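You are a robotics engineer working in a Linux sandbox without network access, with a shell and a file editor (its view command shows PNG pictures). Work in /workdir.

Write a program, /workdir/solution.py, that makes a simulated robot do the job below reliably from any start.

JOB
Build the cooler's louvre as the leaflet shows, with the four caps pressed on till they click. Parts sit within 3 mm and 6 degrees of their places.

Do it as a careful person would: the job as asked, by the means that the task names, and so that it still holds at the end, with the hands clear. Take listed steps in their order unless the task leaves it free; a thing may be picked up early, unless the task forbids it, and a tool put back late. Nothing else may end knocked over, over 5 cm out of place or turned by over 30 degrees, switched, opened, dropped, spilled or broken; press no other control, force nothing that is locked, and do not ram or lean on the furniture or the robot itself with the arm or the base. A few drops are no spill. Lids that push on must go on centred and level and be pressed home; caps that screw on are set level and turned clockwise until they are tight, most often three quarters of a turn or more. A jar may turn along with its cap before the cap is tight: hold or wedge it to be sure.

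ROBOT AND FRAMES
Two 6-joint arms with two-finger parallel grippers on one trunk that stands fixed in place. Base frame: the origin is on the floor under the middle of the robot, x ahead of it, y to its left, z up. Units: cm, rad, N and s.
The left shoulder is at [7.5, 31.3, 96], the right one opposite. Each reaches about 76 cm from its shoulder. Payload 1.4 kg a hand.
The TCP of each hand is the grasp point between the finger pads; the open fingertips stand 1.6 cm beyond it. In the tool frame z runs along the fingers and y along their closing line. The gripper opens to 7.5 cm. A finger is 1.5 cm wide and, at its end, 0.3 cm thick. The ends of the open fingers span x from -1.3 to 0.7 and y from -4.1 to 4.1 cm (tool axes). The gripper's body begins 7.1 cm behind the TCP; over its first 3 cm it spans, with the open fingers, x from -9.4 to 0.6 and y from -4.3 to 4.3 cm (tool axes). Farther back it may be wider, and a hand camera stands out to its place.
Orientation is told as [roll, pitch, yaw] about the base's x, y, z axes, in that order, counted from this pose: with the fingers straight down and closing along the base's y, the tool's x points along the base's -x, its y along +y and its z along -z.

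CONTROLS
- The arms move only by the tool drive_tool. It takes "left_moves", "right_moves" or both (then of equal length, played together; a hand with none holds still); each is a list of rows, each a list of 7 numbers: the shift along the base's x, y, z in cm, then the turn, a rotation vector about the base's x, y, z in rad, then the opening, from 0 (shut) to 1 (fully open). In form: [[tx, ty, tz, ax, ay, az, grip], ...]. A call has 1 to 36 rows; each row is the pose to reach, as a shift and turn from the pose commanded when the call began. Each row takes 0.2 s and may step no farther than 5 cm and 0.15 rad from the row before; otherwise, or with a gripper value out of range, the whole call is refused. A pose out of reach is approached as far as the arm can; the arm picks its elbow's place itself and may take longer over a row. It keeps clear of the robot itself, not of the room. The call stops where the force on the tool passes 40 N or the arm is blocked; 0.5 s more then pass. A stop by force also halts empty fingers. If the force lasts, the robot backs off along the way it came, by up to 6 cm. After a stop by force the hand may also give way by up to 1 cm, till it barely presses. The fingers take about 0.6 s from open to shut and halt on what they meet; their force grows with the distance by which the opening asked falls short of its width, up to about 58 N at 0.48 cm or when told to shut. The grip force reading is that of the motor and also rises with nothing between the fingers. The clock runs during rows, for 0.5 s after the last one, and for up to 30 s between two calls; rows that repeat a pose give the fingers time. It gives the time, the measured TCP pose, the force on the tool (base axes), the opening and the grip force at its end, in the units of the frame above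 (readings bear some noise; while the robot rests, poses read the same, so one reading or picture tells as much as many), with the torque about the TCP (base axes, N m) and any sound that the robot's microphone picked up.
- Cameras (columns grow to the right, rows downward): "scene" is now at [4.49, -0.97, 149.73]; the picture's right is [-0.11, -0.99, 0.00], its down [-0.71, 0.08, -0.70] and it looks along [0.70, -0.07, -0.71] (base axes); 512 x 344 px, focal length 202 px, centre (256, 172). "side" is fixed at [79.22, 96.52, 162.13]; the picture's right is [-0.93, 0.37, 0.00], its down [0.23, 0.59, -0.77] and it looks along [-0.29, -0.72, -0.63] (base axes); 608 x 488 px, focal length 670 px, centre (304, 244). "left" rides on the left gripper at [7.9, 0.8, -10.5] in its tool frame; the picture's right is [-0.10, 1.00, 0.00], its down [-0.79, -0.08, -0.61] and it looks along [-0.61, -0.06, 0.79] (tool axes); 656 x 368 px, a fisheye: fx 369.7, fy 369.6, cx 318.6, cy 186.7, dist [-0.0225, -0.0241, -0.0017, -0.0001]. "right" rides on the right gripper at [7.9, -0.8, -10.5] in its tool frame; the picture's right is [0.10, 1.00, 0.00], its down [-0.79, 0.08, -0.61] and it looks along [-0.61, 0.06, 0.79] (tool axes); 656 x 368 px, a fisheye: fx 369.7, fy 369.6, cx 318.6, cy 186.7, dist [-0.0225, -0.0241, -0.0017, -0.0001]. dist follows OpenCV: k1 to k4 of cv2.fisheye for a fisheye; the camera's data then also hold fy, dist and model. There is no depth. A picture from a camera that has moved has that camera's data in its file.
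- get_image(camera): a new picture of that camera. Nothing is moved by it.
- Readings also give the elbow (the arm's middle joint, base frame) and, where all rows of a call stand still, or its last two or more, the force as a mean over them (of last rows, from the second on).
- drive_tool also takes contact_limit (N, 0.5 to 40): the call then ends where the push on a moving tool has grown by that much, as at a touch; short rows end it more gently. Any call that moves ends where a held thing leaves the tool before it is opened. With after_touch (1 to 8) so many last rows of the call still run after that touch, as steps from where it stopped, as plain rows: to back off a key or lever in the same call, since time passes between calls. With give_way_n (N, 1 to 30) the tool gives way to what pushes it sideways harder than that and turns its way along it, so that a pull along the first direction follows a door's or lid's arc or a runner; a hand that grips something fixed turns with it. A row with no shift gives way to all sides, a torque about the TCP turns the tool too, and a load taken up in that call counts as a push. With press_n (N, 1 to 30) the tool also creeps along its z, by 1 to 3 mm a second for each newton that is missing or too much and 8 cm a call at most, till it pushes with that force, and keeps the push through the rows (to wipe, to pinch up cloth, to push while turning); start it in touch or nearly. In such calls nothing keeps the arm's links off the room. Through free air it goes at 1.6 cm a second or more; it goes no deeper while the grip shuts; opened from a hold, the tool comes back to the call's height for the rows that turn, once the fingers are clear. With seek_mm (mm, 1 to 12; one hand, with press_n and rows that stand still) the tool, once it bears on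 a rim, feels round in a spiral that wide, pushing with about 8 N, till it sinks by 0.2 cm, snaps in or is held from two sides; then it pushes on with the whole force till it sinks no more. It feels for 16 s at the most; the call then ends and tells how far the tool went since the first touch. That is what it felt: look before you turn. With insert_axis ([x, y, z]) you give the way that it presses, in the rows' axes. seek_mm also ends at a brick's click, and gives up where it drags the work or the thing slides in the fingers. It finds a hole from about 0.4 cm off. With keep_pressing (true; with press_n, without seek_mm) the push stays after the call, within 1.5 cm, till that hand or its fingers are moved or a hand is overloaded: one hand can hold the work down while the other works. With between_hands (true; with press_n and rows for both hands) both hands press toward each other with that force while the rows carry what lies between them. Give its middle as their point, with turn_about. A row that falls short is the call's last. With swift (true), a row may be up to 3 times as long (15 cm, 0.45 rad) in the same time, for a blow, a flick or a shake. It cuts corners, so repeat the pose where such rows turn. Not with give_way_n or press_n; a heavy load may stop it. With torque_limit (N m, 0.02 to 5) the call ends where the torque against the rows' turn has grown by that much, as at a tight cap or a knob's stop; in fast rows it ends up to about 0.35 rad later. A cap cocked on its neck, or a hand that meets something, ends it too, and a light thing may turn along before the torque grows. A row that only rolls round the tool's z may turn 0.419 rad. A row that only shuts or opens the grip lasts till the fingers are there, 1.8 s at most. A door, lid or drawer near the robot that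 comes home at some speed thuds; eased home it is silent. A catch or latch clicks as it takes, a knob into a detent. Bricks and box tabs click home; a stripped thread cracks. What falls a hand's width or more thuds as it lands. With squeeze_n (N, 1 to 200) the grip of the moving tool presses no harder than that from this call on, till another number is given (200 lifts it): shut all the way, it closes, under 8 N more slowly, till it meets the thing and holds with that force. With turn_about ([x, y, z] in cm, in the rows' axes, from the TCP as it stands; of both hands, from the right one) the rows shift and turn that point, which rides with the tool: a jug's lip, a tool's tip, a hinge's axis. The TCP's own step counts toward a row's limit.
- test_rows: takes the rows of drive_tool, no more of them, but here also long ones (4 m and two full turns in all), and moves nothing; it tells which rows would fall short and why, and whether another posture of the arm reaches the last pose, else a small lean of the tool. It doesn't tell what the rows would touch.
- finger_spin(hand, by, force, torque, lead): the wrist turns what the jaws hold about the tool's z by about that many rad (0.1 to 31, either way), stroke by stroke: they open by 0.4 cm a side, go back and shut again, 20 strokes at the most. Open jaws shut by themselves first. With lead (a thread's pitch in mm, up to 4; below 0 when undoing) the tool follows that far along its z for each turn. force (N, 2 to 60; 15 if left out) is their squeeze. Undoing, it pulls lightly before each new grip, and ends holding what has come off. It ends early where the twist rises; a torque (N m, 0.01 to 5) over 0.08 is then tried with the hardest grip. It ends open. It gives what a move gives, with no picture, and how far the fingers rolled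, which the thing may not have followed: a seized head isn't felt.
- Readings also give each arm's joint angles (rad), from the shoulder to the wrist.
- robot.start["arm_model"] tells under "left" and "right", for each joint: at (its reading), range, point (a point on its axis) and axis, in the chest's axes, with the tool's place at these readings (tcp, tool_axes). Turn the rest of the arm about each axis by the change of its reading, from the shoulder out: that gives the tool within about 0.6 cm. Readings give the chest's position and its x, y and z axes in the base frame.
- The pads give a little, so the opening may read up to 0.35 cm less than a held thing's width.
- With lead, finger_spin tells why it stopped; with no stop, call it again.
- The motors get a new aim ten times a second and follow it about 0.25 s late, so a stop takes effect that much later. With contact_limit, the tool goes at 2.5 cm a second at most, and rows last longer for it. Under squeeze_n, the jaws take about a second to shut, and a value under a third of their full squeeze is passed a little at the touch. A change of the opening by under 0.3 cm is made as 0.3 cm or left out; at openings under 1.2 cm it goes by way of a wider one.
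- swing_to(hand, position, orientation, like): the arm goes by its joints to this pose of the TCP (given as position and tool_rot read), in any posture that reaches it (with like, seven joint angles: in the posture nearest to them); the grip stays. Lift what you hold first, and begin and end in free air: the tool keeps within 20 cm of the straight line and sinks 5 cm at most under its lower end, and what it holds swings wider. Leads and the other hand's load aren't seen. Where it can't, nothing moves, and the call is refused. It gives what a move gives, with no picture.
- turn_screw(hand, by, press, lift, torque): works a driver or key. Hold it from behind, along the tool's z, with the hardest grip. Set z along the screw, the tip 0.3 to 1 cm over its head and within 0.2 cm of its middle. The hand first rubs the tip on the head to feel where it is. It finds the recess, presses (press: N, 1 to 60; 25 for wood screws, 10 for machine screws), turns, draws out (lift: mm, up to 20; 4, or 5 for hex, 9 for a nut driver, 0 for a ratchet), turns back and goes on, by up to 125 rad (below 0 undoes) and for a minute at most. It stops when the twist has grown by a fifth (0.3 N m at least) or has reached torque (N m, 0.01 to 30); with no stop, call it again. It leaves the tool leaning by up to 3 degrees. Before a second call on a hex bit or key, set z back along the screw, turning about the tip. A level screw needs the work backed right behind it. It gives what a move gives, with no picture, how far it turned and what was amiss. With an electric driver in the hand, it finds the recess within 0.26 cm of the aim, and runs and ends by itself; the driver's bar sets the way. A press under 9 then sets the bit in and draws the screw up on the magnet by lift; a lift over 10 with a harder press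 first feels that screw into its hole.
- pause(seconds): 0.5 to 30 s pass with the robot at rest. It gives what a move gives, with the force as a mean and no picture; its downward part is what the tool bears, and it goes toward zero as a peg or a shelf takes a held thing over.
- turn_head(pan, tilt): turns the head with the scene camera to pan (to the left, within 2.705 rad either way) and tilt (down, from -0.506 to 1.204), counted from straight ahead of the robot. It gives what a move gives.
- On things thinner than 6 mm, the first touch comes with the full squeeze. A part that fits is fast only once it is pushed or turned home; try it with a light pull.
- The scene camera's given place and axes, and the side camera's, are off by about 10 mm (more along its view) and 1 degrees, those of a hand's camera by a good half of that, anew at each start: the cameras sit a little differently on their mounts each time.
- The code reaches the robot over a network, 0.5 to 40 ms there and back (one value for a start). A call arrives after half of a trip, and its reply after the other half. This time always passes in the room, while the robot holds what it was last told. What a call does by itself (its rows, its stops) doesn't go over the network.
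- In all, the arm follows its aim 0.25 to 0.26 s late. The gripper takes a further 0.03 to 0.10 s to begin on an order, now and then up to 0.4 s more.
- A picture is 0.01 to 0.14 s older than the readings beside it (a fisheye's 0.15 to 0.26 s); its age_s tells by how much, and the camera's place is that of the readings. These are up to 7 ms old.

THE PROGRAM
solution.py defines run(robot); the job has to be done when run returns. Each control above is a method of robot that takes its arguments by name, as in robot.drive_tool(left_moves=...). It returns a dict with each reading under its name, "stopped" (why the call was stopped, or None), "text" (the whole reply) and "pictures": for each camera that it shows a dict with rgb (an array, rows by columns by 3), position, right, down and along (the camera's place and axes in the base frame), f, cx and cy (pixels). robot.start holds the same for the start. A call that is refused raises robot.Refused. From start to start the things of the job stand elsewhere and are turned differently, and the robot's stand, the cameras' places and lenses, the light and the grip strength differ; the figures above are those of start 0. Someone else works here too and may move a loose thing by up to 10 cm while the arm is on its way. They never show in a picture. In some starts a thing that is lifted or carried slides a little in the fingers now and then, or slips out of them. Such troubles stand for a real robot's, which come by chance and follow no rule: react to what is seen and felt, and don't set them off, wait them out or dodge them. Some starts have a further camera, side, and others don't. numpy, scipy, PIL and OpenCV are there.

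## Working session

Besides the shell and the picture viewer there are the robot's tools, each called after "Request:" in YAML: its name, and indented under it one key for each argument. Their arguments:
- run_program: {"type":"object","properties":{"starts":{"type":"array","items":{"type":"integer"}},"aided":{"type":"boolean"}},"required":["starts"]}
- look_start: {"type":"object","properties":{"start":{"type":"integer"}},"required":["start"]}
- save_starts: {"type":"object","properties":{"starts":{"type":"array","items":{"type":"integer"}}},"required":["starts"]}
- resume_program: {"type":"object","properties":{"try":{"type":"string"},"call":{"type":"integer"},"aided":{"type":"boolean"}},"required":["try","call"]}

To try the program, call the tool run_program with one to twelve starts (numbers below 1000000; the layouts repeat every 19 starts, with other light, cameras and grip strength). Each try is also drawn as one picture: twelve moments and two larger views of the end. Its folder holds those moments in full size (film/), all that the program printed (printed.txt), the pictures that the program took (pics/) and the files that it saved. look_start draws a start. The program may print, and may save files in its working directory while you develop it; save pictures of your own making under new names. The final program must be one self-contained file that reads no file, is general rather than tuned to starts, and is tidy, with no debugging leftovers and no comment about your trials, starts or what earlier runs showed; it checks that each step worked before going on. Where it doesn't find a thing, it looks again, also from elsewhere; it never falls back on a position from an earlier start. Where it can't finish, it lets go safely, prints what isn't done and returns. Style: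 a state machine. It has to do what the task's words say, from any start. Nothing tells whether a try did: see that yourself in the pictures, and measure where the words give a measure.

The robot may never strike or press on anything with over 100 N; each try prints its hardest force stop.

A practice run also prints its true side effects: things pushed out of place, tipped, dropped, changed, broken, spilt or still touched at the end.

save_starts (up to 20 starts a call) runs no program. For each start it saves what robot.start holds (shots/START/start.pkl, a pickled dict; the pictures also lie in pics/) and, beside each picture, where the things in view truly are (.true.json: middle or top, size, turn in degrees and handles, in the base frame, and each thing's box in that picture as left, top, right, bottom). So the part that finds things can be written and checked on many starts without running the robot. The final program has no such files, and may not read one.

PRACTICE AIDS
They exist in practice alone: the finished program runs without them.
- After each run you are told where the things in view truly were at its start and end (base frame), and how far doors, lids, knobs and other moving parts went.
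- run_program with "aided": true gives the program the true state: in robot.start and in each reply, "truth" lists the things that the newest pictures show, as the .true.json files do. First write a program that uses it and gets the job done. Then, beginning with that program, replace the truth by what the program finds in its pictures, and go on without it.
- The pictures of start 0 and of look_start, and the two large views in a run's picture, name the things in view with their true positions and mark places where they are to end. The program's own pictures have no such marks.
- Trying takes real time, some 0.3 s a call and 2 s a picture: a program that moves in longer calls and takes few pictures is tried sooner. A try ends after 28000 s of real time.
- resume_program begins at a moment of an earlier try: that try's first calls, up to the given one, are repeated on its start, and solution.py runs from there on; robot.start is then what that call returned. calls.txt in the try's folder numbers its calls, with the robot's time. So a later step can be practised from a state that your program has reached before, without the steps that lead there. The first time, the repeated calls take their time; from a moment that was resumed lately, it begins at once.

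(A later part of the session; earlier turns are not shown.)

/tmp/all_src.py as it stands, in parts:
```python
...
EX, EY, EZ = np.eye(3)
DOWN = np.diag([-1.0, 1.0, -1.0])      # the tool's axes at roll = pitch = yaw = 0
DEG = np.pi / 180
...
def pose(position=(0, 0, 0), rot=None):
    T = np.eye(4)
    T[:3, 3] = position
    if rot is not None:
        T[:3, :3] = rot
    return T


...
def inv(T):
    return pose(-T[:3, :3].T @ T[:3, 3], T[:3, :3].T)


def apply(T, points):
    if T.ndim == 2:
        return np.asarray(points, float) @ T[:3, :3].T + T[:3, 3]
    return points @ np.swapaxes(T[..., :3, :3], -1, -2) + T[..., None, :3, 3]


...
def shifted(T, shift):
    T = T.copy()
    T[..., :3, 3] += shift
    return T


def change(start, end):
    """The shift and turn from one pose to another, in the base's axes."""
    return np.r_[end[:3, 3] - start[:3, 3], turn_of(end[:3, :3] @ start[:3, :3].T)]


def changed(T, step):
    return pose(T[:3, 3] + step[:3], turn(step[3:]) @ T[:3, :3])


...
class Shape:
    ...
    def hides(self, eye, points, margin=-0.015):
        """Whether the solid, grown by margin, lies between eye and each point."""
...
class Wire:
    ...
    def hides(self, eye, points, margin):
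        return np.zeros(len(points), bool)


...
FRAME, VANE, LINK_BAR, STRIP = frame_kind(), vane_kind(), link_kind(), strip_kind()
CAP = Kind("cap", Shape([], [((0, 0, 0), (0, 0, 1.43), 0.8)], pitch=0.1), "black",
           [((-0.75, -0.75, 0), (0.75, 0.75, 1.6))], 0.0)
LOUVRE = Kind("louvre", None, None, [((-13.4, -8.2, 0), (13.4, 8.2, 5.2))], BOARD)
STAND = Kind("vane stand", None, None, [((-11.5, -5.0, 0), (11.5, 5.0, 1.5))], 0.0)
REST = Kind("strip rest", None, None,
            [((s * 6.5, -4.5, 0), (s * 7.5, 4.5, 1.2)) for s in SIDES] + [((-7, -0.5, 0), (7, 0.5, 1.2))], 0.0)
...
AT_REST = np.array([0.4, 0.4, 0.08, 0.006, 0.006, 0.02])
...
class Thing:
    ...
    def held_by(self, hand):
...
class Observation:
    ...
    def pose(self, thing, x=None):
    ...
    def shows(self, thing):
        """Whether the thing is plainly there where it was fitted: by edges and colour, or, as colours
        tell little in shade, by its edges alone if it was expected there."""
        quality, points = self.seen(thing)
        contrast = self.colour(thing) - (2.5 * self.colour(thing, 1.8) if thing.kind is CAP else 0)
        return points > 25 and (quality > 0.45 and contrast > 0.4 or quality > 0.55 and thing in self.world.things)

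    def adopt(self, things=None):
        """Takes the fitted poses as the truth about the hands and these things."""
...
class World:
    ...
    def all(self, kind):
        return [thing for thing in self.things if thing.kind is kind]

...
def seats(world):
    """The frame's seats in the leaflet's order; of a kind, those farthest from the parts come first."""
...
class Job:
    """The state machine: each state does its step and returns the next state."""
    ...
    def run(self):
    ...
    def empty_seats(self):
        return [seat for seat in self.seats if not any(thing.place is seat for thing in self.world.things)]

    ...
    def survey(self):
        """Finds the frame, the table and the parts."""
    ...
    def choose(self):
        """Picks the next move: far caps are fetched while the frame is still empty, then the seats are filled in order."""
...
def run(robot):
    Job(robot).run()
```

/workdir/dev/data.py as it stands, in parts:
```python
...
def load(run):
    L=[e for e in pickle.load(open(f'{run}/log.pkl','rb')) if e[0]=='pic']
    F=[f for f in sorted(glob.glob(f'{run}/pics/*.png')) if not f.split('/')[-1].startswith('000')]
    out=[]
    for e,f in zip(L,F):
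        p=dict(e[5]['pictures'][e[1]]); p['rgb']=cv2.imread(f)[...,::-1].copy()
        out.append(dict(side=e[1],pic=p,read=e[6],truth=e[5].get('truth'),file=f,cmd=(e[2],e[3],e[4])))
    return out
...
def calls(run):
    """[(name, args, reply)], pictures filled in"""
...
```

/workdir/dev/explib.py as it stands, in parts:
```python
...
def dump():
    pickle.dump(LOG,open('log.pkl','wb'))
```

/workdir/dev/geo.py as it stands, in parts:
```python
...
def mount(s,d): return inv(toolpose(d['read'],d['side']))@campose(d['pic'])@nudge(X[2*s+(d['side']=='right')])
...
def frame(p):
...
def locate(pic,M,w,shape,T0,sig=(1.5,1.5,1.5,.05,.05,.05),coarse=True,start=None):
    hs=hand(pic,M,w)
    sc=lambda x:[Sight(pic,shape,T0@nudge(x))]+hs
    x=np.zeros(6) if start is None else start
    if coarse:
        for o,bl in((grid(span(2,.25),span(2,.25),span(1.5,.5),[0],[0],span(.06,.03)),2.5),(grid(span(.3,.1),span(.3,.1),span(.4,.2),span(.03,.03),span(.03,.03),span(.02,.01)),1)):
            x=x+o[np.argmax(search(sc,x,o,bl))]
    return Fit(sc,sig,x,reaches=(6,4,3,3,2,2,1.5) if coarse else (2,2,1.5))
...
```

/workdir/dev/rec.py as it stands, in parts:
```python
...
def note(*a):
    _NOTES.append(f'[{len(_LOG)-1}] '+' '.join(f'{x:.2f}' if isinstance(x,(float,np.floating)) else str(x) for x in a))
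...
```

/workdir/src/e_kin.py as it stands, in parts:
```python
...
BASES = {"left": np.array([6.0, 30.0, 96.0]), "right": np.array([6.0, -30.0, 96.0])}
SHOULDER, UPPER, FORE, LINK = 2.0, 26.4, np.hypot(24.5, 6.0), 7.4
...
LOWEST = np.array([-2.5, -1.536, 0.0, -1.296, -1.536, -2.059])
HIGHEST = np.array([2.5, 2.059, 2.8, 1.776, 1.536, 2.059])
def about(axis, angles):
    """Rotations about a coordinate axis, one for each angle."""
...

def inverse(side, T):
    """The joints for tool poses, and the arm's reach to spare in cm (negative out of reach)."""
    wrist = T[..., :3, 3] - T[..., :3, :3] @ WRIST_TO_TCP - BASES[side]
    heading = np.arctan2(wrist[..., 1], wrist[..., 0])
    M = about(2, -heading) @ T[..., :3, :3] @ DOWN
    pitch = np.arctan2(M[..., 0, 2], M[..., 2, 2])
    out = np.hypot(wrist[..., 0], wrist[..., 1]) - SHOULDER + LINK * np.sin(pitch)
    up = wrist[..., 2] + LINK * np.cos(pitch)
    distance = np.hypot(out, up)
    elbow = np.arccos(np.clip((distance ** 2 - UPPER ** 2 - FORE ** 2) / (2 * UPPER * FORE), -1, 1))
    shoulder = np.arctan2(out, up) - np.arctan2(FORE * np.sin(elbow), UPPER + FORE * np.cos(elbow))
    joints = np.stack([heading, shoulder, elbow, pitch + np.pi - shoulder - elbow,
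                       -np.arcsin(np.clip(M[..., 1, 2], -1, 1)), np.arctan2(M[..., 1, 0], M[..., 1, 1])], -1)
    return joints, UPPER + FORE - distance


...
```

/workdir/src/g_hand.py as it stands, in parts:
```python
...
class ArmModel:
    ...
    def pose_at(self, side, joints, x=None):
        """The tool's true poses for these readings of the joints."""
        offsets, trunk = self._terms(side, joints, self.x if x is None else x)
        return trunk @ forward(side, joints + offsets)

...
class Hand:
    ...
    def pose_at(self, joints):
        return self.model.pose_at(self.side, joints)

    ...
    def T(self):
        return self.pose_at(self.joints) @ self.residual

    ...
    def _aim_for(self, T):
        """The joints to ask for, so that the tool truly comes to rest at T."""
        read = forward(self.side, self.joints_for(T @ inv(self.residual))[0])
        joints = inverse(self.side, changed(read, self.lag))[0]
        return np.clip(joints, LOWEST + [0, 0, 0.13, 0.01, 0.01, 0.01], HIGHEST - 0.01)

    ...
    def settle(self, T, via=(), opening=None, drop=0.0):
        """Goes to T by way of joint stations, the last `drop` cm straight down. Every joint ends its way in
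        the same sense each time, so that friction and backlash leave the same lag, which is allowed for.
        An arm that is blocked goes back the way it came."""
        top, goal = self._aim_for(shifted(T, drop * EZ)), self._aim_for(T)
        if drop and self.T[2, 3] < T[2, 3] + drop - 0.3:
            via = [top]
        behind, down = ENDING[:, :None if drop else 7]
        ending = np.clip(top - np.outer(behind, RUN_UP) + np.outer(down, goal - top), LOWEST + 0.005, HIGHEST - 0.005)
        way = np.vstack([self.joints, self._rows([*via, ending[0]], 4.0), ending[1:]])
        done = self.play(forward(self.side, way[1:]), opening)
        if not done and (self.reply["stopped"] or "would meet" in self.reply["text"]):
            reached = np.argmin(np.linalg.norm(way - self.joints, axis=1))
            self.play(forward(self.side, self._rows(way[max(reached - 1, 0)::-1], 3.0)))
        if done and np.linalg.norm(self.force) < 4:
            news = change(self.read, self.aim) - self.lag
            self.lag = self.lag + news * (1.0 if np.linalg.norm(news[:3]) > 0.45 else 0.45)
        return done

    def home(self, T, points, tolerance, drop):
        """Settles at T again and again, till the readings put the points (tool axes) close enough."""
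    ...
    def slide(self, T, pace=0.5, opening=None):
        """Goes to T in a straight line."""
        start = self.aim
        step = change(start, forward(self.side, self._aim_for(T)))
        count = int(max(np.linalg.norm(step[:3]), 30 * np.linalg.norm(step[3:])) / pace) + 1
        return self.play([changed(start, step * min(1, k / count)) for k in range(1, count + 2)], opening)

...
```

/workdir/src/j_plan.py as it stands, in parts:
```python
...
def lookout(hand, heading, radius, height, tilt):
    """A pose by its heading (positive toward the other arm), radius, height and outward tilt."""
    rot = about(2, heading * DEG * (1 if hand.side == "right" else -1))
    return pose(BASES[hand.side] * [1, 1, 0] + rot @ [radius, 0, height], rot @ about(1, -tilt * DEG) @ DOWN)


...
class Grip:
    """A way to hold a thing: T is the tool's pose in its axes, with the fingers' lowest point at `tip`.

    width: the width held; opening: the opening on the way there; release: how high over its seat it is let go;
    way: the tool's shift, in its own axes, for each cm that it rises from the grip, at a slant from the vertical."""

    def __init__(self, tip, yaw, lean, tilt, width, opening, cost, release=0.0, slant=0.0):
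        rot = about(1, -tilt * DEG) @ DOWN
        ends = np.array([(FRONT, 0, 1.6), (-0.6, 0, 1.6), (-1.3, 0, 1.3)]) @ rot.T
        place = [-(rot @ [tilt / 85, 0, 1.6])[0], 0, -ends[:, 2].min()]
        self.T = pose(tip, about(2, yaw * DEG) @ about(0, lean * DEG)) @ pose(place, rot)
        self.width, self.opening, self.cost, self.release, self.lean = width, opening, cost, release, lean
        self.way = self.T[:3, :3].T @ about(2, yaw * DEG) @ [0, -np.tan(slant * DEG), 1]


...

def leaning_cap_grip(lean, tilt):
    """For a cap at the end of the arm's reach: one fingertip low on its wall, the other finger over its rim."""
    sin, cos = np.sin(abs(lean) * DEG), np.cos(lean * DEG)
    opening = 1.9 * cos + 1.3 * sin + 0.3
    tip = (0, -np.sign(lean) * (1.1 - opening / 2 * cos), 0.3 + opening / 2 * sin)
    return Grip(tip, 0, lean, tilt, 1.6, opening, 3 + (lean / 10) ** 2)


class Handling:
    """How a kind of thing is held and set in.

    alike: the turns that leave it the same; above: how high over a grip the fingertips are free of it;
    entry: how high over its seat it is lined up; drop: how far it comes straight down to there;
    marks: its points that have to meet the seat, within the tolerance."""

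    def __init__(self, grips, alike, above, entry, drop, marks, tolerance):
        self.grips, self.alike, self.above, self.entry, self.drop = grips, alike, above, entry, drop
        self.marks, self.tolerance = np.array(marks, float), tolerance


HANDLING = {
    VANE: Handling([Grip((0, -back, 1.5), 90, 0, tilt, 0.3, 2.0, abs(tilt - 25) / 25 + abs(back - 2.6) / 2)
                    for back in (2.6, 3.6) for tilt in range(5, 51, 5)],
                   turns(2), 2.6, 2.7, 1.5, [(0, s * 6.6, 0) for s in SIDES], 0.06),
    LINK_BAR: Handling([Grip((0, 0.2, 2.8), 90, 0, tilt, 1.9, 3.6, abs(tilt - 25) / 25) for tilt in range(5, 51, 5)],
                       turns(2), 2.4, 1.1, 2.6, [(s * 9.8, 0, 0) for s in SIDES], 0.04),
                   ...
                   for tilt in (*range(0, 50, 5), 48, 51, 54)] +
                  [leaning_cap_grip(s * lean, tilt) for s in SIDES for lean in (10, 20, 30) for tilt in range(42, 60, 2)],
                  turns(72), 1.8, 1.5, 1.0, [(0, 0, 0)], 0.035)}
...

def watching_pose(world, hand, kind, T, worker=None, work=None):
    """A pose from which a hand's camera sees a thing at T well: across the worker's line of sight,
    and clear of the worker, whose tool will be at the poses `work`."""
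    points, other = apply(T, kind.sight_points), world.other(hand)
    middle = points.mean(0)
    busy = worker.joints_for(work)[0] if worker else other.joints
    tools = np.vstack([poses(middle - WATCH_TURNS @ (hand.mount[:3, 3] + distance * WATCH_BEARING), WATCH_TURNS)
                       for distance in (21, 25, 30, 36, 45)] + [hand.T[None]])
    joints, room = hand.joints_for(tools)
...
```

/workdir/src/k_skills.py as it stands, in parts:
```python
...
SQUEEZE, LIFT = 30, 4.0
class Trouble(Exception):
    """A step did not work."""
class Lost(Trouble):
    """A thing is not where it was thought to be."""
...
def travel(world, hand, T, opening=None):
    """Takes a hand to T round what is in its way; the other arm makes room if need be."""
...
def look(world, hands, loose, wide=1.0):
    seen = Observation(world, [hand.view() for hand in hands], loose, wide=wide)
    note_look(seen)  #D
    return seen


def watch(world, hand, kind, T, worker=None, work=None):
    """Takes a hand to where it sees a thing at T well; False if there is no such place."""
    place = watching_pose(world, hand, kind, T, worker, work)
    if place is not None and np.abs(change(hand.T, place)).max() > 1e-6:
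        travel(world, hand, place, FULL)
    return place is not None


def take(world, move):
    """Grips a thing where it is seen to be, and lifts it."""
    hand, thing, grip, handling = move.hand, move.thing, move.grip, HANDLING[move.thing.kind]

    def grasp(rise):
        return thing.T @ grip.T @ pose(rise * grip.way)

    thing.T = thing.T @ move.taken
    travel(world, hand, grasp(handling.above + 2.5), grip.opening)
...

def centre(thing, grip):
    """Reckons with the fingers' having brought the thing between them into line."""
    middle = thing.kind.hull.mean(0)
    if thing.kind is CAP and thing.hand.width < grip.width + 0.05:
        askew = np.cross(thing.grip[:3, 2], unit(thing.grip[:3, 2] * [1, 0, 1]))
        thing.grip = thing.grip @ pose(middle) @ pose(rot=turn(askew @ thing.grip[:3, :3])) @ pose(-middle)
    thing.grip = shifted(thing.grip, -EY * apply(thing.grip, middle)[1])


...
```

View /workdir/runs/018_start63/film.png

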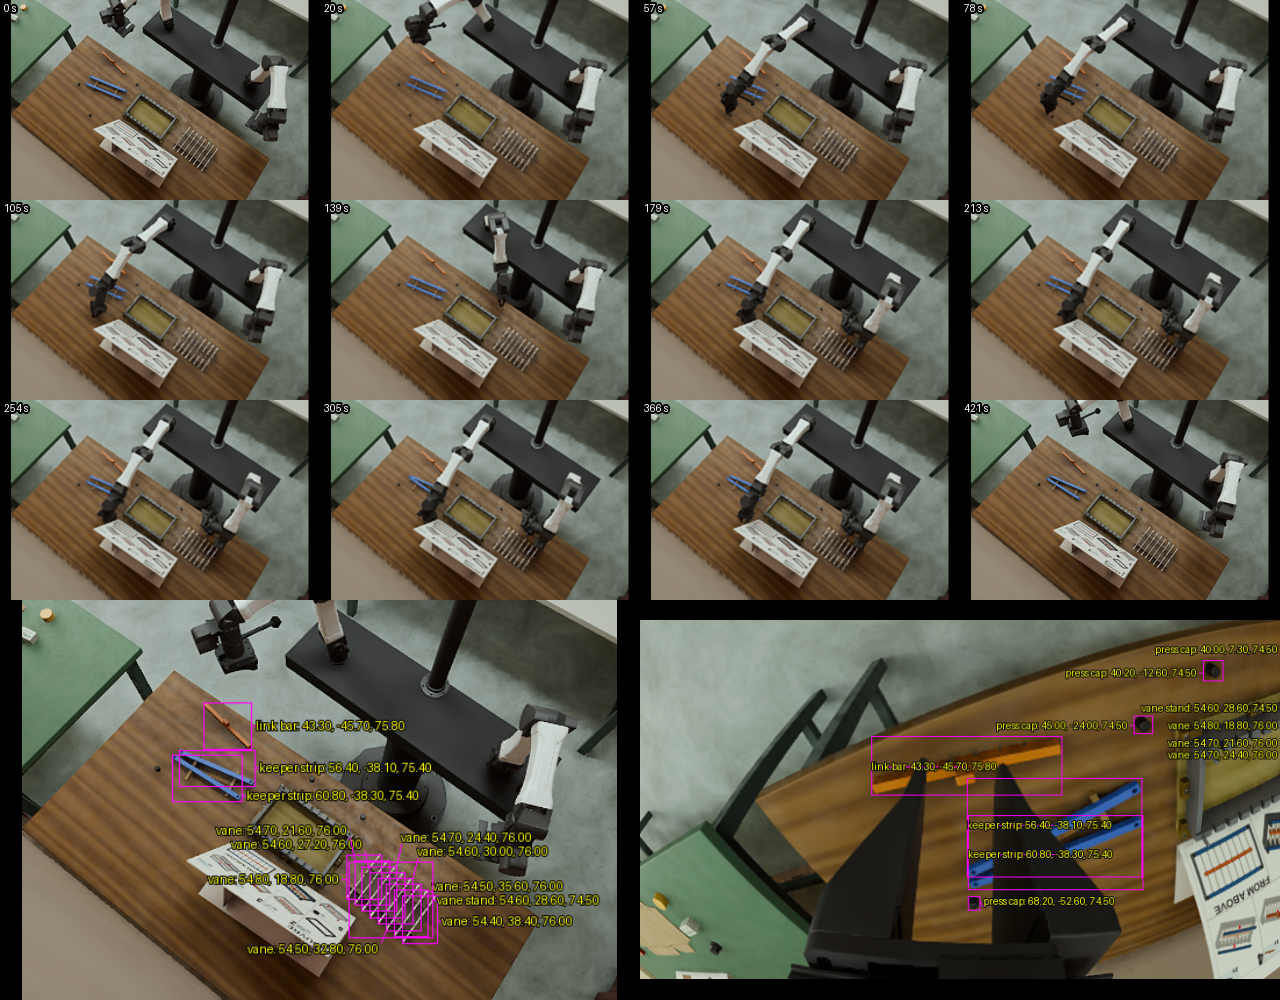

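```bash
cd /workdir/dev && python3 - <<'E'
from sub import *
f='src/e_kin.py'
sub(f,'''def inverse(side, T):
    """The joints for tool poses, and the arm's reach to spare in cm (negative out of reach)."""''','''def inverse(side, T, bend=0.0):
    """The joints for tool poses, with at least that bend of the elbow, and the arm's reach to spare in cm."""''')
sub(f,"/ (2 * UPPER * FORE), -1, 1))","/ (2 * UPPER * FORE), -1, np.cos(bend)))")
f='src/g_hand.py'
sub(f,'''        joints = inverse(self.side, changed(read, self.lag))[0]
        return np.clip(joints, LOWEST + [0, 0, 0.13, 0.01, 0.01, 0.01], HIGHEST - 0.01)''','''        return np.clip(inverse(self.side, changed(read, self.lag), 0.13)[0], LOWEST + 0.01, HIGHEST - 0.01)''')
sub(f,'''        if done and np.linalg.norm(self.force) < 4:
            news = change(self.read, self.aim) - self.lag
''','''        lag = change(self.read, self.aim)
        if done and np.linalg.norm(lag[:3]) < 1.6:
            news = lag - self.lag
''')
f='src/j_plan.py'
sub(f,'''    return pose(BASES[hand.side] * [1, 1, 0] + rot @ [radius, 0, height], rot @ about(1, -tilt * DEG) @ DOWN)
''','''    T = pose(BASES[hand.side] * [1, 1, 0] + rot @ [radius, 0, height], rot @ about(1, -tilt * DEG) @ DOWN)
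    return hand.pose_at(inverse(hand.side, T)[0])
''')
cut(f,'def leaning_cap_grip','class Handling','''def leaning_cap_grip(lean, tilt):
    """For a cap at the end of the arm's reach: one fingertip on the table beside it, the other high on its wall."""
    sin, cos = np.sin(abs(lean) * DEG), np.cos(lean * DEG)
    opening = 1.95 * cos + 1.4 * sin + 0.35
    tip = (0.12, -np.sign(lean) * (1.15 - opening / 2 * cos), 0.22 + opening / 2 * sin)
    return Grip(tip, 0, lean, tilt, 1.6, opening, 3 + (lean / 10) ** 2, dip=0.55)


''')
sub(f,"release=0.0, slant=0.0):","release=0.0, slant=0.0, dip=0.0):")
sub(f,'''        self.width, self.opening, self.cost, self.release, self.lean = width, opening, cost, release, lean
''','''        self.width, self.opening, self.cost = width, opening, cost
        self.release, self.lean, self.dip = release, lean, dip
''')
sub(f,'''at a slant from the vertical."""''','''at a slant from the vertical;
    dip: how much lower it aims as the fingers shut."""''')
sub(f,"for lean in (10, 20, 30) for tilt in range(42, 60, 2)]","for lean in (10, 20, 25, 30, 35) for tilt in range(42, 61, 2)]")
sub(f,'''def watching_pose(''','''def behind_frame(world, hand, tool, thing):
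    """Whether the frame hides much of a thing from a hand's camera, with the tool at that pose."""
    back = inv(world.frame.T)
    eye = apply(back @ tool, hand.mount[:3, 3])
    return FRAME.shape.hides(eye, apply(back @ thing.T, thing.kind.shape.core), 0.1).mean() > 0.3


def watching_pose(''')
f='src/k_skills.py'
cut(f,'def take(world','def centre','''def locate(world, hands, thing):
    """Looks where exactly a thing lies; what it stands in has gone along with it."""
    before = thing.T
    seen = look(world, hands, {thing: AT_REST})
    if not seen.shows(thing):
        raise Lost(thing, "is not where it was")
    seen.adopt()
    for other in world.things:
        if other is not thing and isinstance(thing.place, Thing) and thing.place in (other, other.place):
            other.T = shifted(other.T, (thing.T - before)[:3, 3] * [1, 1, 0])


def take(world, move):
    """Grips a thing where it is seen to be, and lifts it."""
    hand, thing, grip, handling = move.hand, move.thing, move.grip, HANDLING[move.thing.kind]

    def grasp(rise):
        return thing.T @ grip.T @ pose(rise * grip.way)

    thing.T = thing.T @ move.taken
    blind = thing.kind is CAP and behind_frame(world, hand, grasp(handling.above), thing)
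    if blind:
        locate(world, [h for h in (hand, world.other(hand)) if watch(world, h, CAP, thing.T)] or [hand], thing)
    travel(world, hand, grasp(handling.above + 2.5), grip.opening)
    for attempt in range(7):
        if blind:
            look(world, [hand], {}).adopt()
        else:
            locate(world, [hand], thing)
        miss = np.abs(change(hand.T, grasp(handling.above))) / (1 + attempt / 4)
        note("take", hand.side, thing.kind.name, change(hand.T, grasp(handling.above)))  #D
        if miss[:2].max() < 0.12 and miss[2] < 0.35 and miss[3:].max() < 0.02:
            hand.slide(grasp(-grip.dip))
            note("down", change(hand.T, grasp(0)), hand.force)  #D
            if np.linalg.norm(change(hand.T, grasp(0))[:3]) < 0.45 + 0.05 * attempt:
                break
            hand.slide(grasp(handling.above + 1), 0.8)
        hand.home(grasp(handling.above), np.zeros((1, 3)), 0.08, 1.0)
    else:
        raise Trouble(f"the fingers can't get at the {thing.kind.name}")
    if grip.dip: look(world, world.hands if blind else [hand], {thing: AT_REST})  #D
    hand.grip(0.0, squeeze_n=SQUEEZE)
    note("shut", hand.width, hand.reply[hand.side + "_grip_force"], change(hand.T, grasp(0)))  #D
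    if not grip.width - min(0.45, 0.7 * grip.width) < hand.width < grip.opening - 0.35:
        hand.grip(grip.opening)
        hand.slide(grasp(handling.above + 2), 0.8)
        raise Trouble(f"the fingers missed the {thing.kind.name}")
    thing.held_by(hand)
    thing.place = None
    centre(thing, grip)
    hand.slide(shifted(hand.T, LIFT * EZ), 0.8)


''')
E
cat > dry.py <<'E'
"""the world after a run's survey, by replay (cached in /workdir/keep)"""
from off import *
import os,time
KINDS=(FRAME,VANE,LINK_BAR,STRIP,CAP,STAND,REST,LOUVRE)
class P(pickle.Pickler):
    def persistent_id(s,o): return o.name if isinstance(o,Kind) else None
class U(pickle.Unpickler):
    def persistent_load(s,n): return {k.name:k for k in KINDS}[n]
class Replay:
    class Refused(Exception): pass
    def __init__(s,run): s.L=calls(f'/workdir/runs/{run}'); s.start=s.L[0][2]; s.n=0
    def call(s,**kw): s.n+=1; return s.L[s.n][2]
    drive_tool=get_image=call
def surveyed(run):
    J=Job(Replay(run)); J.survey(); W=J.world
    for h in W.hands: h.robot=h.reply=None; h.first_view.picture._responses={}; h.first_view.picture._likeness={}
    with open(f"/workdir/keep/L{int(run.split('start')[1])%19}.pkl",'wb') as f: P(f).dump(W)
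    return W
def layout(k): return U(open(f'/workdir/keep/L{k}.pkl','rb')).load()
def job(W):
    J=Job.__new__(Job); J.world=W; J.shunned=[]; J.seats=seats(W); J.move=None; return J
if __name__=='__main__':
  for a in sys.argv[1:]:
    W=surveyed(a) if 'start' in a else layout(a); t0=time.time(); J=job(W); out=[]
    for k in range(30):
        if J.choose()!=J.take: break
        m=J.move; out.append(f"{m.thing.kind.name[0]}{m.hand.side[0].upper()}{m.cost:.1f}"+(f"/{m.grip.lean}" if m.grip.lean else '')+('' if m.place.seat else f"({m.thing.T[0,3]:.0f},{m.thing.T[1,3]:.0f})>"))
        m.thing.T=m.place.T; m.thing.place=m.place
    print(a,len(W.all(CAP)),*out,'LEFT',len(J.empty_seats()),round(time.time()-t0),flush=True)
E
cat par.sh; ./par.sh dry.py "018_start58 018_start61 018_start63" "018_start67 018_start68 018_start74"
```

```text
#!/bin/bash
# par.sh script "args1" "args2"
export OMP_NUM_THREADS=1 OPENBLAS_NUM_THREADS=1
python3 $1 $2 > /tmp/a.txt 2>&1 & sleep 1; python3 $1 $3 > /tmp/b.txt 2>&1; wait; tail -q -n ${4:-15} /tmp/a.txt /tmp/b.txt
018_start58 4 cR10.8/20(76,-10)> cL10.5/-20(66,3)> vL0.6 vL0.5 vL0.5 vL0.5 vL0.5 vL0.5 vL0.5 vL0.5 lL1.7 kR6.1/-35 kR4.5/-35 cL0.7 cL0.6 cR1.2 cR1.2 LEFT 0 56
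018_start61 4 cL2.7(65,-3)> vL0.7 vL0.5 vL0.5 vL0.5 vL0.5 vL0.5 vL0.5 vL0.5 lR1.9 kR5.1/-35 kR2.4 cL0.9 cL0.6 cR1.1 cR1.6 LEFT 0 58
018_start63 4 cR16.7/30(79,-33)> cR7.7(78,-22)> vL7.0 vL1.7 vL1.4 vL1.0 vL0.8 vL0.5 vL0.5 vL0.5 lR1.2 kR4.6/35 kR4.0 cL1.1 cL0.6 cR1.0 cR1.5 LEFT 0 47
018_start67 4 cR20.7/30(72,-4)> vR1.7 vR1.5 vR1.7 vL1.6 vL1.4 vL1.2 vL1.0 vL0.9 lR1.2 kR4.5/-35 kR4.5/-35 cL1.6 cR0.9 cR1.1 cR0.6 LEFT 0 34
No cap that a hand can bring to its seat was found.
018_start68 4 vL2.3 vL1.3 vL1.0 vL0.8 vL0.5 vL0.5 vL0.5 vL0.5 lR1.5 kR5.2/35 kR4.6/-35 cL1.0 cR1.1 cR1.4 LEFT 1 21
018_start74 4 cR3.8(73,-4)> cR4.9(76,-14)> vL4.2 vL1.6 vL1.3 vL1.0 vL0.8 vL0.6 vL0.5 vL0.5 lR1.6 kR5.0/-35 kR4.4/-35 cL1.2 cL0.6 cR1.2 cR1.8 LEFT 0 53
```

```bash
cd /workdir && ls && wc -l src/*.py && cat build.py && cat dev/x8.py && ls runs | tail -20
```

```text
build.py
dev
keep
pics
runs
shots
solution.py
src
start0
summ.py
   91 src/a_geom.py
  102 src/b_shape.py
  105 src/c_view.py
  150 src/d_fit.py
   64 src/e_kin.py
  102 src/f_parts.py
  228 src/g_hand.py
  197 src/h_world.py
  200 src/i_find.py
  300 src/j_plan.py
  234 src/k_skills.py
  197 src/l_job.py
 1970 total
import sys,glob
src=''.join(open(f).read() for f in sorted(glob.glob('/workdir/src/[a-z]_*.py')))
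if len(sys.argv)==1: src=''.join(l for l in src.splitlines(True) if not l.rstrip().endswith('#D'))
for f in sys.argv[1:]: src+='\n'+(open(f).read() if f.endswith('.py') else f)
open('/workdir/solution.py','w').write(src.rstrip()+'\n')
compile(src,'solution.py','exec'); print(len(src.split('\n')),'lines')

_choose=Job.choose
def _c(self):
    s=_choose(self)
    note('THINGS',*[f'{t.kind.name[0]}{t.T[:2,3]}' for t in self.world.things if t.kind not in (VANE,)])
    return self.finish if self.move and self.move.thing.kind is VANE else s
Job.choose=_c
017_start59
017_start61
017_start62
017_start63
017_start64
017_start67
017_start68
017_start70
017_start74
017_start75
018_start58
018_start61
018_start63
018_start64
018_start67
018_start68
018_start74
sol_015.py
sol_016.py
sol_018.py
```

```bash
cd /workdir && cat src/l_job.py
```

```text
# ---------------------------------------------------------------- the job

WANTED = {VANE: 8, STRIP: 2, LINK_BAR: 1, CAP: 4}


def tour(world, places):
    """Pictures from these places of both hands."""
    views = []
    for hand in world.hands:
        for place in places:
            travel(world, hand, lookout(hand, *place), 0.0)
            views.append(hand.view())
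        travel(world, hand, lookout(hand, *PARKING))
        hand.parked = True
    return views


def take_stock(world, views):
    """Adds the things that the pictures show and that are still missing."""
    if not world.all(STAND):
        T = find_vanes(world, views, list(range(8)))
        if T is not None:
            stand = Thing(STAND, T)
            world.things += [stand] + [Thing(VANE, T @ pose([x, 0, VANE.foot]), stand) for x in SLOTS]
    for kind in (STRIP, LINK_BAR, CAP):
        missing = WANTED[kind] - len(world.all(kind))
        world.things += find_loose(world, views, kind, missing) if missing else []
    strips = world.all(STRIP)
    if len(strips) == 2 and not world.all(REST):
        world.things.append(Thing(REST, world.resting(REST, (strips[0].T + strips[1].T)[:3, 3] / 2, yaw_of(strips[0].T))))
    return all(len(world.all(kind)) == count for kind, count in WANTED.items())


def seats(world):
    """The frame's seats in the leaflet's order; of a kind, those farthest from the parts come first."""
    places = {VANE: [(x, 0, 0.75) for x in SLOTS], LINK_BAR: [(0, 0, 1.75)], STRIP: [(0, s * RAIL, RAIL_TOP) for s in SIDES],
              CAP: grid([-POST, POST], [-RAIL, RAIL], [RAIL_TOP + 1.0])}
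    found = []
    for kind, points in places.items():
        source = np.mean([thing.T[:3, 3] for thing in world.all(kind)] + [BASES["right"]], axis=0)
        found += sorted((Place(kind, world.frame.T @ pose(p), True) for p in points),
                        key=lambda place: -np.linalg.norm(place.T[:3, 3] - source))
    return found


class Job:
    """The state machine: each state does its step and returns the next state."""

    def __init__(self, robot):
        self.world = World(robot)
        self.seats, self.shunned = [], []
        self.move = self.goal = self.eyes = None
        self.troubles = 0

    def run(self):
        state = self.survey
        while state:
            note("STATE", state.__name__)  #D
            try:
                state = state()
            except Trouble as trouble:
                state = self.recover(trouble)

    def empty_seats(self):
        return [seat for seat in self.seats if not any(thing.place is seat for thing in self.world.things)]

    # ------------------------------------------------------------ states

    def survey(self):
        """Finds the frame, the table and the parts."""
        world, views = self.world, []
        for places in (LOOKOUTS, MORE_LOOKOUTS):
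            views += tour(world, places)
            for hand in world.hands:
                own = [view for view in views if view.hand is hand]
                if places is LOOKOUTS:
                    hand.calibrate([hand.first_view] + own[:2])
                if not world.bench:
                    for view in own:
                        view.tool = hand.pose_at(view.joints)
                    find_frame(world, own)
            if world.frame:
                anchor(world, views)
                anchor(world, views)
                world.bench = Bench(world, views)
                if take_stock(world, views):
                    break
        if not world.frame:
            print("The frame was not found.")
            return self.finish
        note("found", [len(world.all(kind)) for kind in WANTED])  #D
        self.seats = seats(world)
        return self.choose

    def search(self):
        """Looks again for the parts that are missing."""
        views = []
        for places in (LOOKOUTS, MORE_LOOKOUTS):
            more = tour(self.world, places)
            anchor(self.world, more)
            views += more
            if take_stock(self.world, views):
                break
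        note("found", [len(self.world.all(kind)) for kind in WANTED])  #D
        return self.choose

    def choose(self):
        """Picks the next move: far caps are fetched while the frame is still empty, then the seats are filled in order."""
        world, empty = self.world, self.empty_seats()
        if not empty:
            return self.finish
        planner, seat = Planner(world, self.shunned), empty[0]
        self.move = self.fetch_far_cap(planner) if len(empty) == len(self.seats) else None
        if not self.move:
            filled = self.seats[:self.seats.index(seat)]
            things = [thing for thing in world.all(seat.kind) if thing.place not in filled]
            if seat.kind is CAP:
                things = [thing for thing in things if thing.place not in self.seats]
            self.move = cheapest(planner.direct(thing, seat) for thing in things)
            if things and (not self.move or self.move.cost > 7):
                spots = [s for s in empty[1:] if s.kind is VANE] if seat.kind is VANE else table_spots(world, seat.kind)
                self.move = cheapest([self.move, planner.by_way_of(things, spots, seat)])
        if not self.move:
            print(f"No {seat.kind.name} that a hand can bring to its seat was found.")
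            return self.finish
        m = self.move; note("MOVE", m.thing.kind.name, m.hand.side, m.cost, "lean", m.grip.lean, "tilt", np.degrees(np.arcsin(-m.grip.T[2, 0])), m.thing.T[:2, 3], m.place.T[:2, 3], m.place.seat)  #D
        return self.take

    def fetch_far_cap(self, planner):
        """A move for a cap that would be hard to take once the frame is filled."""
        world, later = self.world, copy.copy(self.world)
        later.things = world.things + [Thing(LOUVRE, world.frame.T)]
        grips = [grip for grip in HANDLING[CAP].grips if not grip.lean]
        for cap in world.all(CAP):
            costs = (stances(later, hand, CAP, cap.T, grips, [cap])[0] + [g.cost for g in grips] for hand in world.hands)
            if cap.place is None and not any(cost.min() < 4.5 for cost in costs):
                move = cheapest(planner.direct(cap, spot) for spot in table_spots(world, CAP, 5))
                if move:
                    return move
        return None

    def take(self):
        take(self.world, self.move)
        return self.carry

    def carry(self):
        self.goal, self.eyes = bring(self.world, self.move)
        return self.set_in

    def set_in(self):
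        set_in(self.world, self.eyes, self.move, self.goal)
        return self.press if self.move.place.seat and self.move.thing.kind is CAP else self.release

    def press(self):
        if not press_home(self.move.hand):
            note("NO CLICK")  #D
        return self.release

    def release(self):
        move = self.move
        let_go(move)
        if not check_place(self.world, self.eyes, move.thing, self.goal) and move.place.seat:
            raise Trouble(f"the {move.thing.kind.name} does not sit in its seat")
        move.thing.place = move.place
        if move.place.seat:
            move.thing.T = self.goal
        return self.choose

    def recover(self, trouble):
        """The state to go on with after a step has failed."""
        print(f"Trying again: {trouble}.")
        note("TROUBLE", str(trouble))  #D
        self.troubles += 1
        move = self.move
        if isinstance(trouble, Lost):
            if trouble.thing.hand:
                trouble.thing.held_by(None)
            move.hand.slide(shifted(move.hand.T, LIFT * EZ), 0.8)
            self.world.things.remove(trouble.thing)
        if self.troubles > 5 or move is None or move.hand.load:
            return self.finish
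        self.shunned.append((move.hand, move.grip))
        return self.search if isinstance(trouble, Lost) else self.choose

    def finish(self):
        for hand in self.world.hands:
            if self.world.bench and not hand.load:
                park(self.world, hand)
        left = [seat.kind.name for seat in self.empty_seats()]
        if left or not self.seats:
            print("Not done:", ", ".join(f"{left.count(name)} x {name}" for name in dict.fromkeys(left)) or "everything")
        else:
            print("The louvre is built.")


def run(robot):
    Job(robot).run()
```

```bash
cd /workdir && cat src/k_skills.py
```

```text
# ---------------------------------------------------------------- skills

LOOKOUTS = [(-20, 42, 102, 25), (-5, 27, 99, 0), (15, 44, 102, 27), (28, 34, 103, 12)]
MORE_LOOKOUTS = [(45, 30, 99, 0), (28, 51, 94, 24), (-5, 50, 95, 20), (-40, 34, 103, 12)]
SQUEEZE, LIFT = 30, 4.0


class Trouble(Exception):
    """A step did not work."""


class Lost(Trouble):
    """A thing is not where it was thought to be."""

    def __init__(self, thing, what):
        super().__init__(f"the {thing.kind.name} {what}")
        self.thing = thing


def travel(world, hand, T, opening=None):
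    """Takes a hand to T round what is in its way; the other arm makes room if need be."""
    via, other = [], world.other(hand)
    if hand.joints_for(T)[1] < -1.5:
        raise Trouble(f"the {hand.side} hand can't reach its place")
    if world.bench:
        width = hand.width if hand.load else max(hand.width, opening or 0)
        via, short = route(world, hand, T, width)
        near = arms_apart(hand, hand.joints_for(T)[0][None], width, other, other.joints)[0] < 6
        if (near or short > 0.5) and not other.load and not other.parked:
            park(world, other)
            via, short = route(world, hand, T, width)
        if short > 0.3: note("route short", hand.side, short)  #D
    if np.linalg.norm(change(hand.T, T)[:3]) > 12:
        hand.residual = np.eye(4)
    hand.parked = False
    return hand.settle(T, via, opening)


def park(world, hand):
    if not hand.parked:
        hand.parked = True
        hand.settle(lookout(hand, *PARKING), route(world, hand, lookout(hand, *PARKING), hand.width)[0])
        hand.residual = np.eye(4)


def look(world, hands, loose, wide=1.0):
    seen = Observation(world, [hand.view() for hand in hands], loose, wide=wide)
    note_look(seen)  #D
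    return seen


def watch(world, hand, kind, T, worker=None, work=None):
    """Takes a hand to where it sees a thing at T well; False if there is no such place."""
    place = watching_pose(world, hand, kind, T, worker, work)
    if place is not None and np.abs(change(hand.T, place)).max() > 1e-6:
        travel(world, hand, place, FULL)
    return place is not None


def locate(world, hands, thing):
    """Looks where exactly a thing lies; what it stands in has gone along with it."""
    before = thing.T
    seen = look(world, hands, {thing: AT_REST})
    if not seen.shows(thing):
        raise Lost(thing, "is not where it was")
    seen.adopt()
    for other in world.things:
        if other is not thing and isinstance(thing.place, Thing) and thing.place in (other, other.place):
            other.T = shifted(other.T, (thing.T - before)[:3, 3] * [1, 1, 0])


def take(world, move):
    """Grips a thing where it is seen to be, and lifts it."""
    hand, thing, grip, handling = move.hand, move.thing, move.grip, HANDLING[move.thing.kind]

    def grasp(rise):
        return thing.T @ grip.T @ pose(rise * grip.way)

    thing.T = thing.T @ move.taken
    blind = thing.kind is CAP and behind_frame(world, hand, grasp(handling.above), thing)
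    if blind:
        locate(world, [h for h in (hand, world.other(hand)) if watch(world, h, CAP, thing.T)] or [hand], thing)
    travel(world, hand, grasp(handling.above + 2.5), grip.opening)
    for attempt in range(7):
        if blind:
            look(world, [hand], {}).adopt()
        else:
            locate(world, [hand], thing)
        miss = np.abs(change(hand.T, grasp(handling.above))) / (1 + attempt / 4)
        note("take", hand.side, thing.kind.name, change(hand.T, grasp(handling.above)))  #D
        if miss[:2].max() < 0.12 and miss[2] < 0.35 and miss[3:].max() < 0.02:
            hand.slide(grasp(-grip.dip))
            note("down", change(hand.T, grasp(0)), hand.force)  #D
            if np.linalg.norm(change(hand.T, grasp(0))[:3]) < 0.45 + 0.05 * attempt:
                break
            hand.slide(grasp(handling.above + 1), 0.8)
        hand.home(grasp(handling.above), np.zeros((1, 3)), 0.08, 1.0)
    else:
        raise Trouble(f"the fingers can't get at the {thing.kind.name}")
    if grip.dip: look(world, world.hands if blind else [hand], {thing: AT_REST})  #D
    hand.grip(0.0, squeeze_n=SQUEEZE)
    note("shut", hand.width, hand.reply[hand.side + "_grip_force"], change(hand.T, grasp(0)))  #D
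    if not grip.width - min(0.45, 0.7 * grip.width) < hand.width < grip.opening - 0.35:
        hand.grip(grip.opening)
        hand.slide(grasp(handling.above + 2), 0.8)
        raise Trouble(f"the fingers missed the {thing.kind.name}")
    thing.held_by(hand)
    thing.place = None
    centre(thing, grip)
    hand.slide(shifted(hand.T, LIFT * EZ), 0.8)


def centre(thing, grip):
    """Reckons with the fingers' having brought the thing between them into line."""
    middle = thing.kind.hull.mean(0)
    if thing.kind is CAP and thing.hand.width < grip.width + 0.05:
        askew = np.cross(thing.grip[:3, 2], unit(thing.grip[:3, 2] * [1, 0, 1]))
        thing.grip = thing.grip @ pose(middle) @ pose(rot=turn(askew @ thing.grip[:3, :3])) @ pose(-middle)
    thing.grip = shifted(thing.grip, -EY * apply(thing.grip, middle)[1])


def check_hold(hand, thing, least):
    if hand.width < least:
        raise Lost(thing, "slipped out of the fingers")


def behold(world, hands, move):
    """Finds how a held thing sits in the fingers, and where."""
    thing = move.thing
    check_hold(move.hand, thing, move.grip.width - min(0.6, 0.7 * move.grip.width))
    for scale in (1, 4):
        seen = look(world, hands, {thing: (CAP_IN_HAND if thing.kind is CAP and scale == 1 else IN_HAND) * scale}, scale ** 0.3)
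        if seen.shows(thing):
            seen.adopt()
            return
    note("NOT SHOWN")  #D
    seen.adopt([])


def misses(thing, T):
    marks = HANDLING[thing.kind].marks
    return apply(thing.T, marks) - apply(T, marks)


def bring(world, move):
    """Carries a held thing over its place, with the other hand watching; gives its goal and the hands that see it."""
    hand, thing, place, handling = move.hand, move.thing, move.place, HANDLING[move.thing.kind]
    grip = copy.copy(move.grip)
    grip.T = inv(thing.grip)
    costs, turned = stances(world, hand, thing.kind, place.T, [grip], [], place)
    if not np.isfinite(costs[0]):
        turned = stances(world, hand, thing.kind, place.T, [move.grip], [], place)[1]
    goal, hands, watcher = place.T @ turned[0], [hand], world.other(hand)
    work = np.array([shifted(goal, rise * EZ) @ grip.T for rise in (handling.entry, 0, 4.2, 7)])
    travel(world, hand, work[2])
    if watch(world, watcher, thing.kind, shifted(goal, handling.entry * EZ), hand, work):
        hands.append(watcher)
    behold(world, hands, move)
    return goal, hands


def line_up(world, hands, move, T):
    """Brings a held thing to T, from above, by looking and correcting."""
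    thing, handling = move.thing, HANDLING[move.thing.kind]
    tolerance = handling.tolerance if move.place.seat else 0.2
    for attempt in range(4):
        move.hand.home(T @ inv(thing.grip), apply(thing.grip, handling.marks), tolerance, handling.drop)
        behold(world, hands, move)
        miss = np.abs(misses(thing, T)).max(0)
        note("line", thing.kind.name, step_of(inv(T) @ thing.T), thing.hand.force)  #D
        if miss[:2].max() < tolerance * (1.5 + attempt / 3) and miss[2] < 0.25:
            return


def lower(thing, T):
    """Lowers a held thing to T in short steps; False as soon as it is held up."""
    height = thing.T[2, 3] - T[2, 3]
    while height > 0:
        height = max(0.0, height - 0.95)
        thing.hand.slide(shifted(T, height * EZ) @ inv(thing.grip), 0.25)
        note("lower", height, step_of(inv(T) @ thing.T), thing.hand.force)  #D
        if misses(thing, T)[:, 2].max() > height + 0.4:
            return False
    return True


def set_in(world, hands, move, goal):
    """Lowers a held thing into its place, trying again wherever it is held up."""
    thing, handling = move.thing, HANDLING[move.thing.kind]
    release = shifted(goal, move.place.seat * move.grip.release * EZ)
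    for attempt in range(10):
        aside = 0.03 * max(attempt - 2, 0) * np.array([np.cos(2.4 * attempt), np.sin(2.4 * attempt), 0])
        line_up(world, hands, move, shifted(goal, handling.entry * EZ + aside))
        lowered = lower(thing, shifted(release, aside))
        behold(world, hands, move)
        miss = np.abs(misses(thing, release)).max(0)
        note("IN" if lowered else "HELD UP", step_of(inv(goal) @ thing.T), thing.hand.force)  #D
        if miss[2] < 0.42 and (miss[:2].max() < 0.4 or not move.place.seat):
            return
    raise Trouble(f"the {thing.kind.name} does not go in")


def press_home(hand):
    """Presses down harder and harder till there is a click."""
    for step in range(8):
        hand.press(5.0)
        note("press", 5 * step + 5, hand.T[:3, 3], hand.force, hand.reply["text"].split("\n")[-1][-30:])  #D
        if "snap" in hand.reply["text"] or "click" in hand.reply["text"]:
            hand.slide(hand.T, 1.0)
            return True
    hand.slide(hand.T, 1.0)
    return False


def let_go(move):
    hand, thing = move.hand, move.thing
    thing.held_by(None)
    hand.grip(max(hand.width, move.grip.width) + 1.2)
    hand.slide(hand.T @ pose((HANDLING[thing.kind].above + 2.5) * move.grip.way), 0.8)


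def check_place(world, hands, thing, goal):
    """Looks whether a thing that was let go sits at its goal."""
    thing.T = goal
    seen = look(world, hands, {thing: IN_HAND * [1, 1, 2, 1, 1, 1]})
    if not seen.shows(thing):
        raise Lost(thing, "is not where it was put")
    seen.adopt()
    rests = HANDLING[thing.kind].marks + (PIN * EZ if thing.kind is VANE else 0)
    miss = np.abs(apply(thing.T, rests) - apply(goal, rests)).max(0)
    note("LEFT", thing.kind.name, step_of(inv(goal) @ thing.T))  #D
    return miss[:2].max() < 0.45 and miss[2] < 0.3
```

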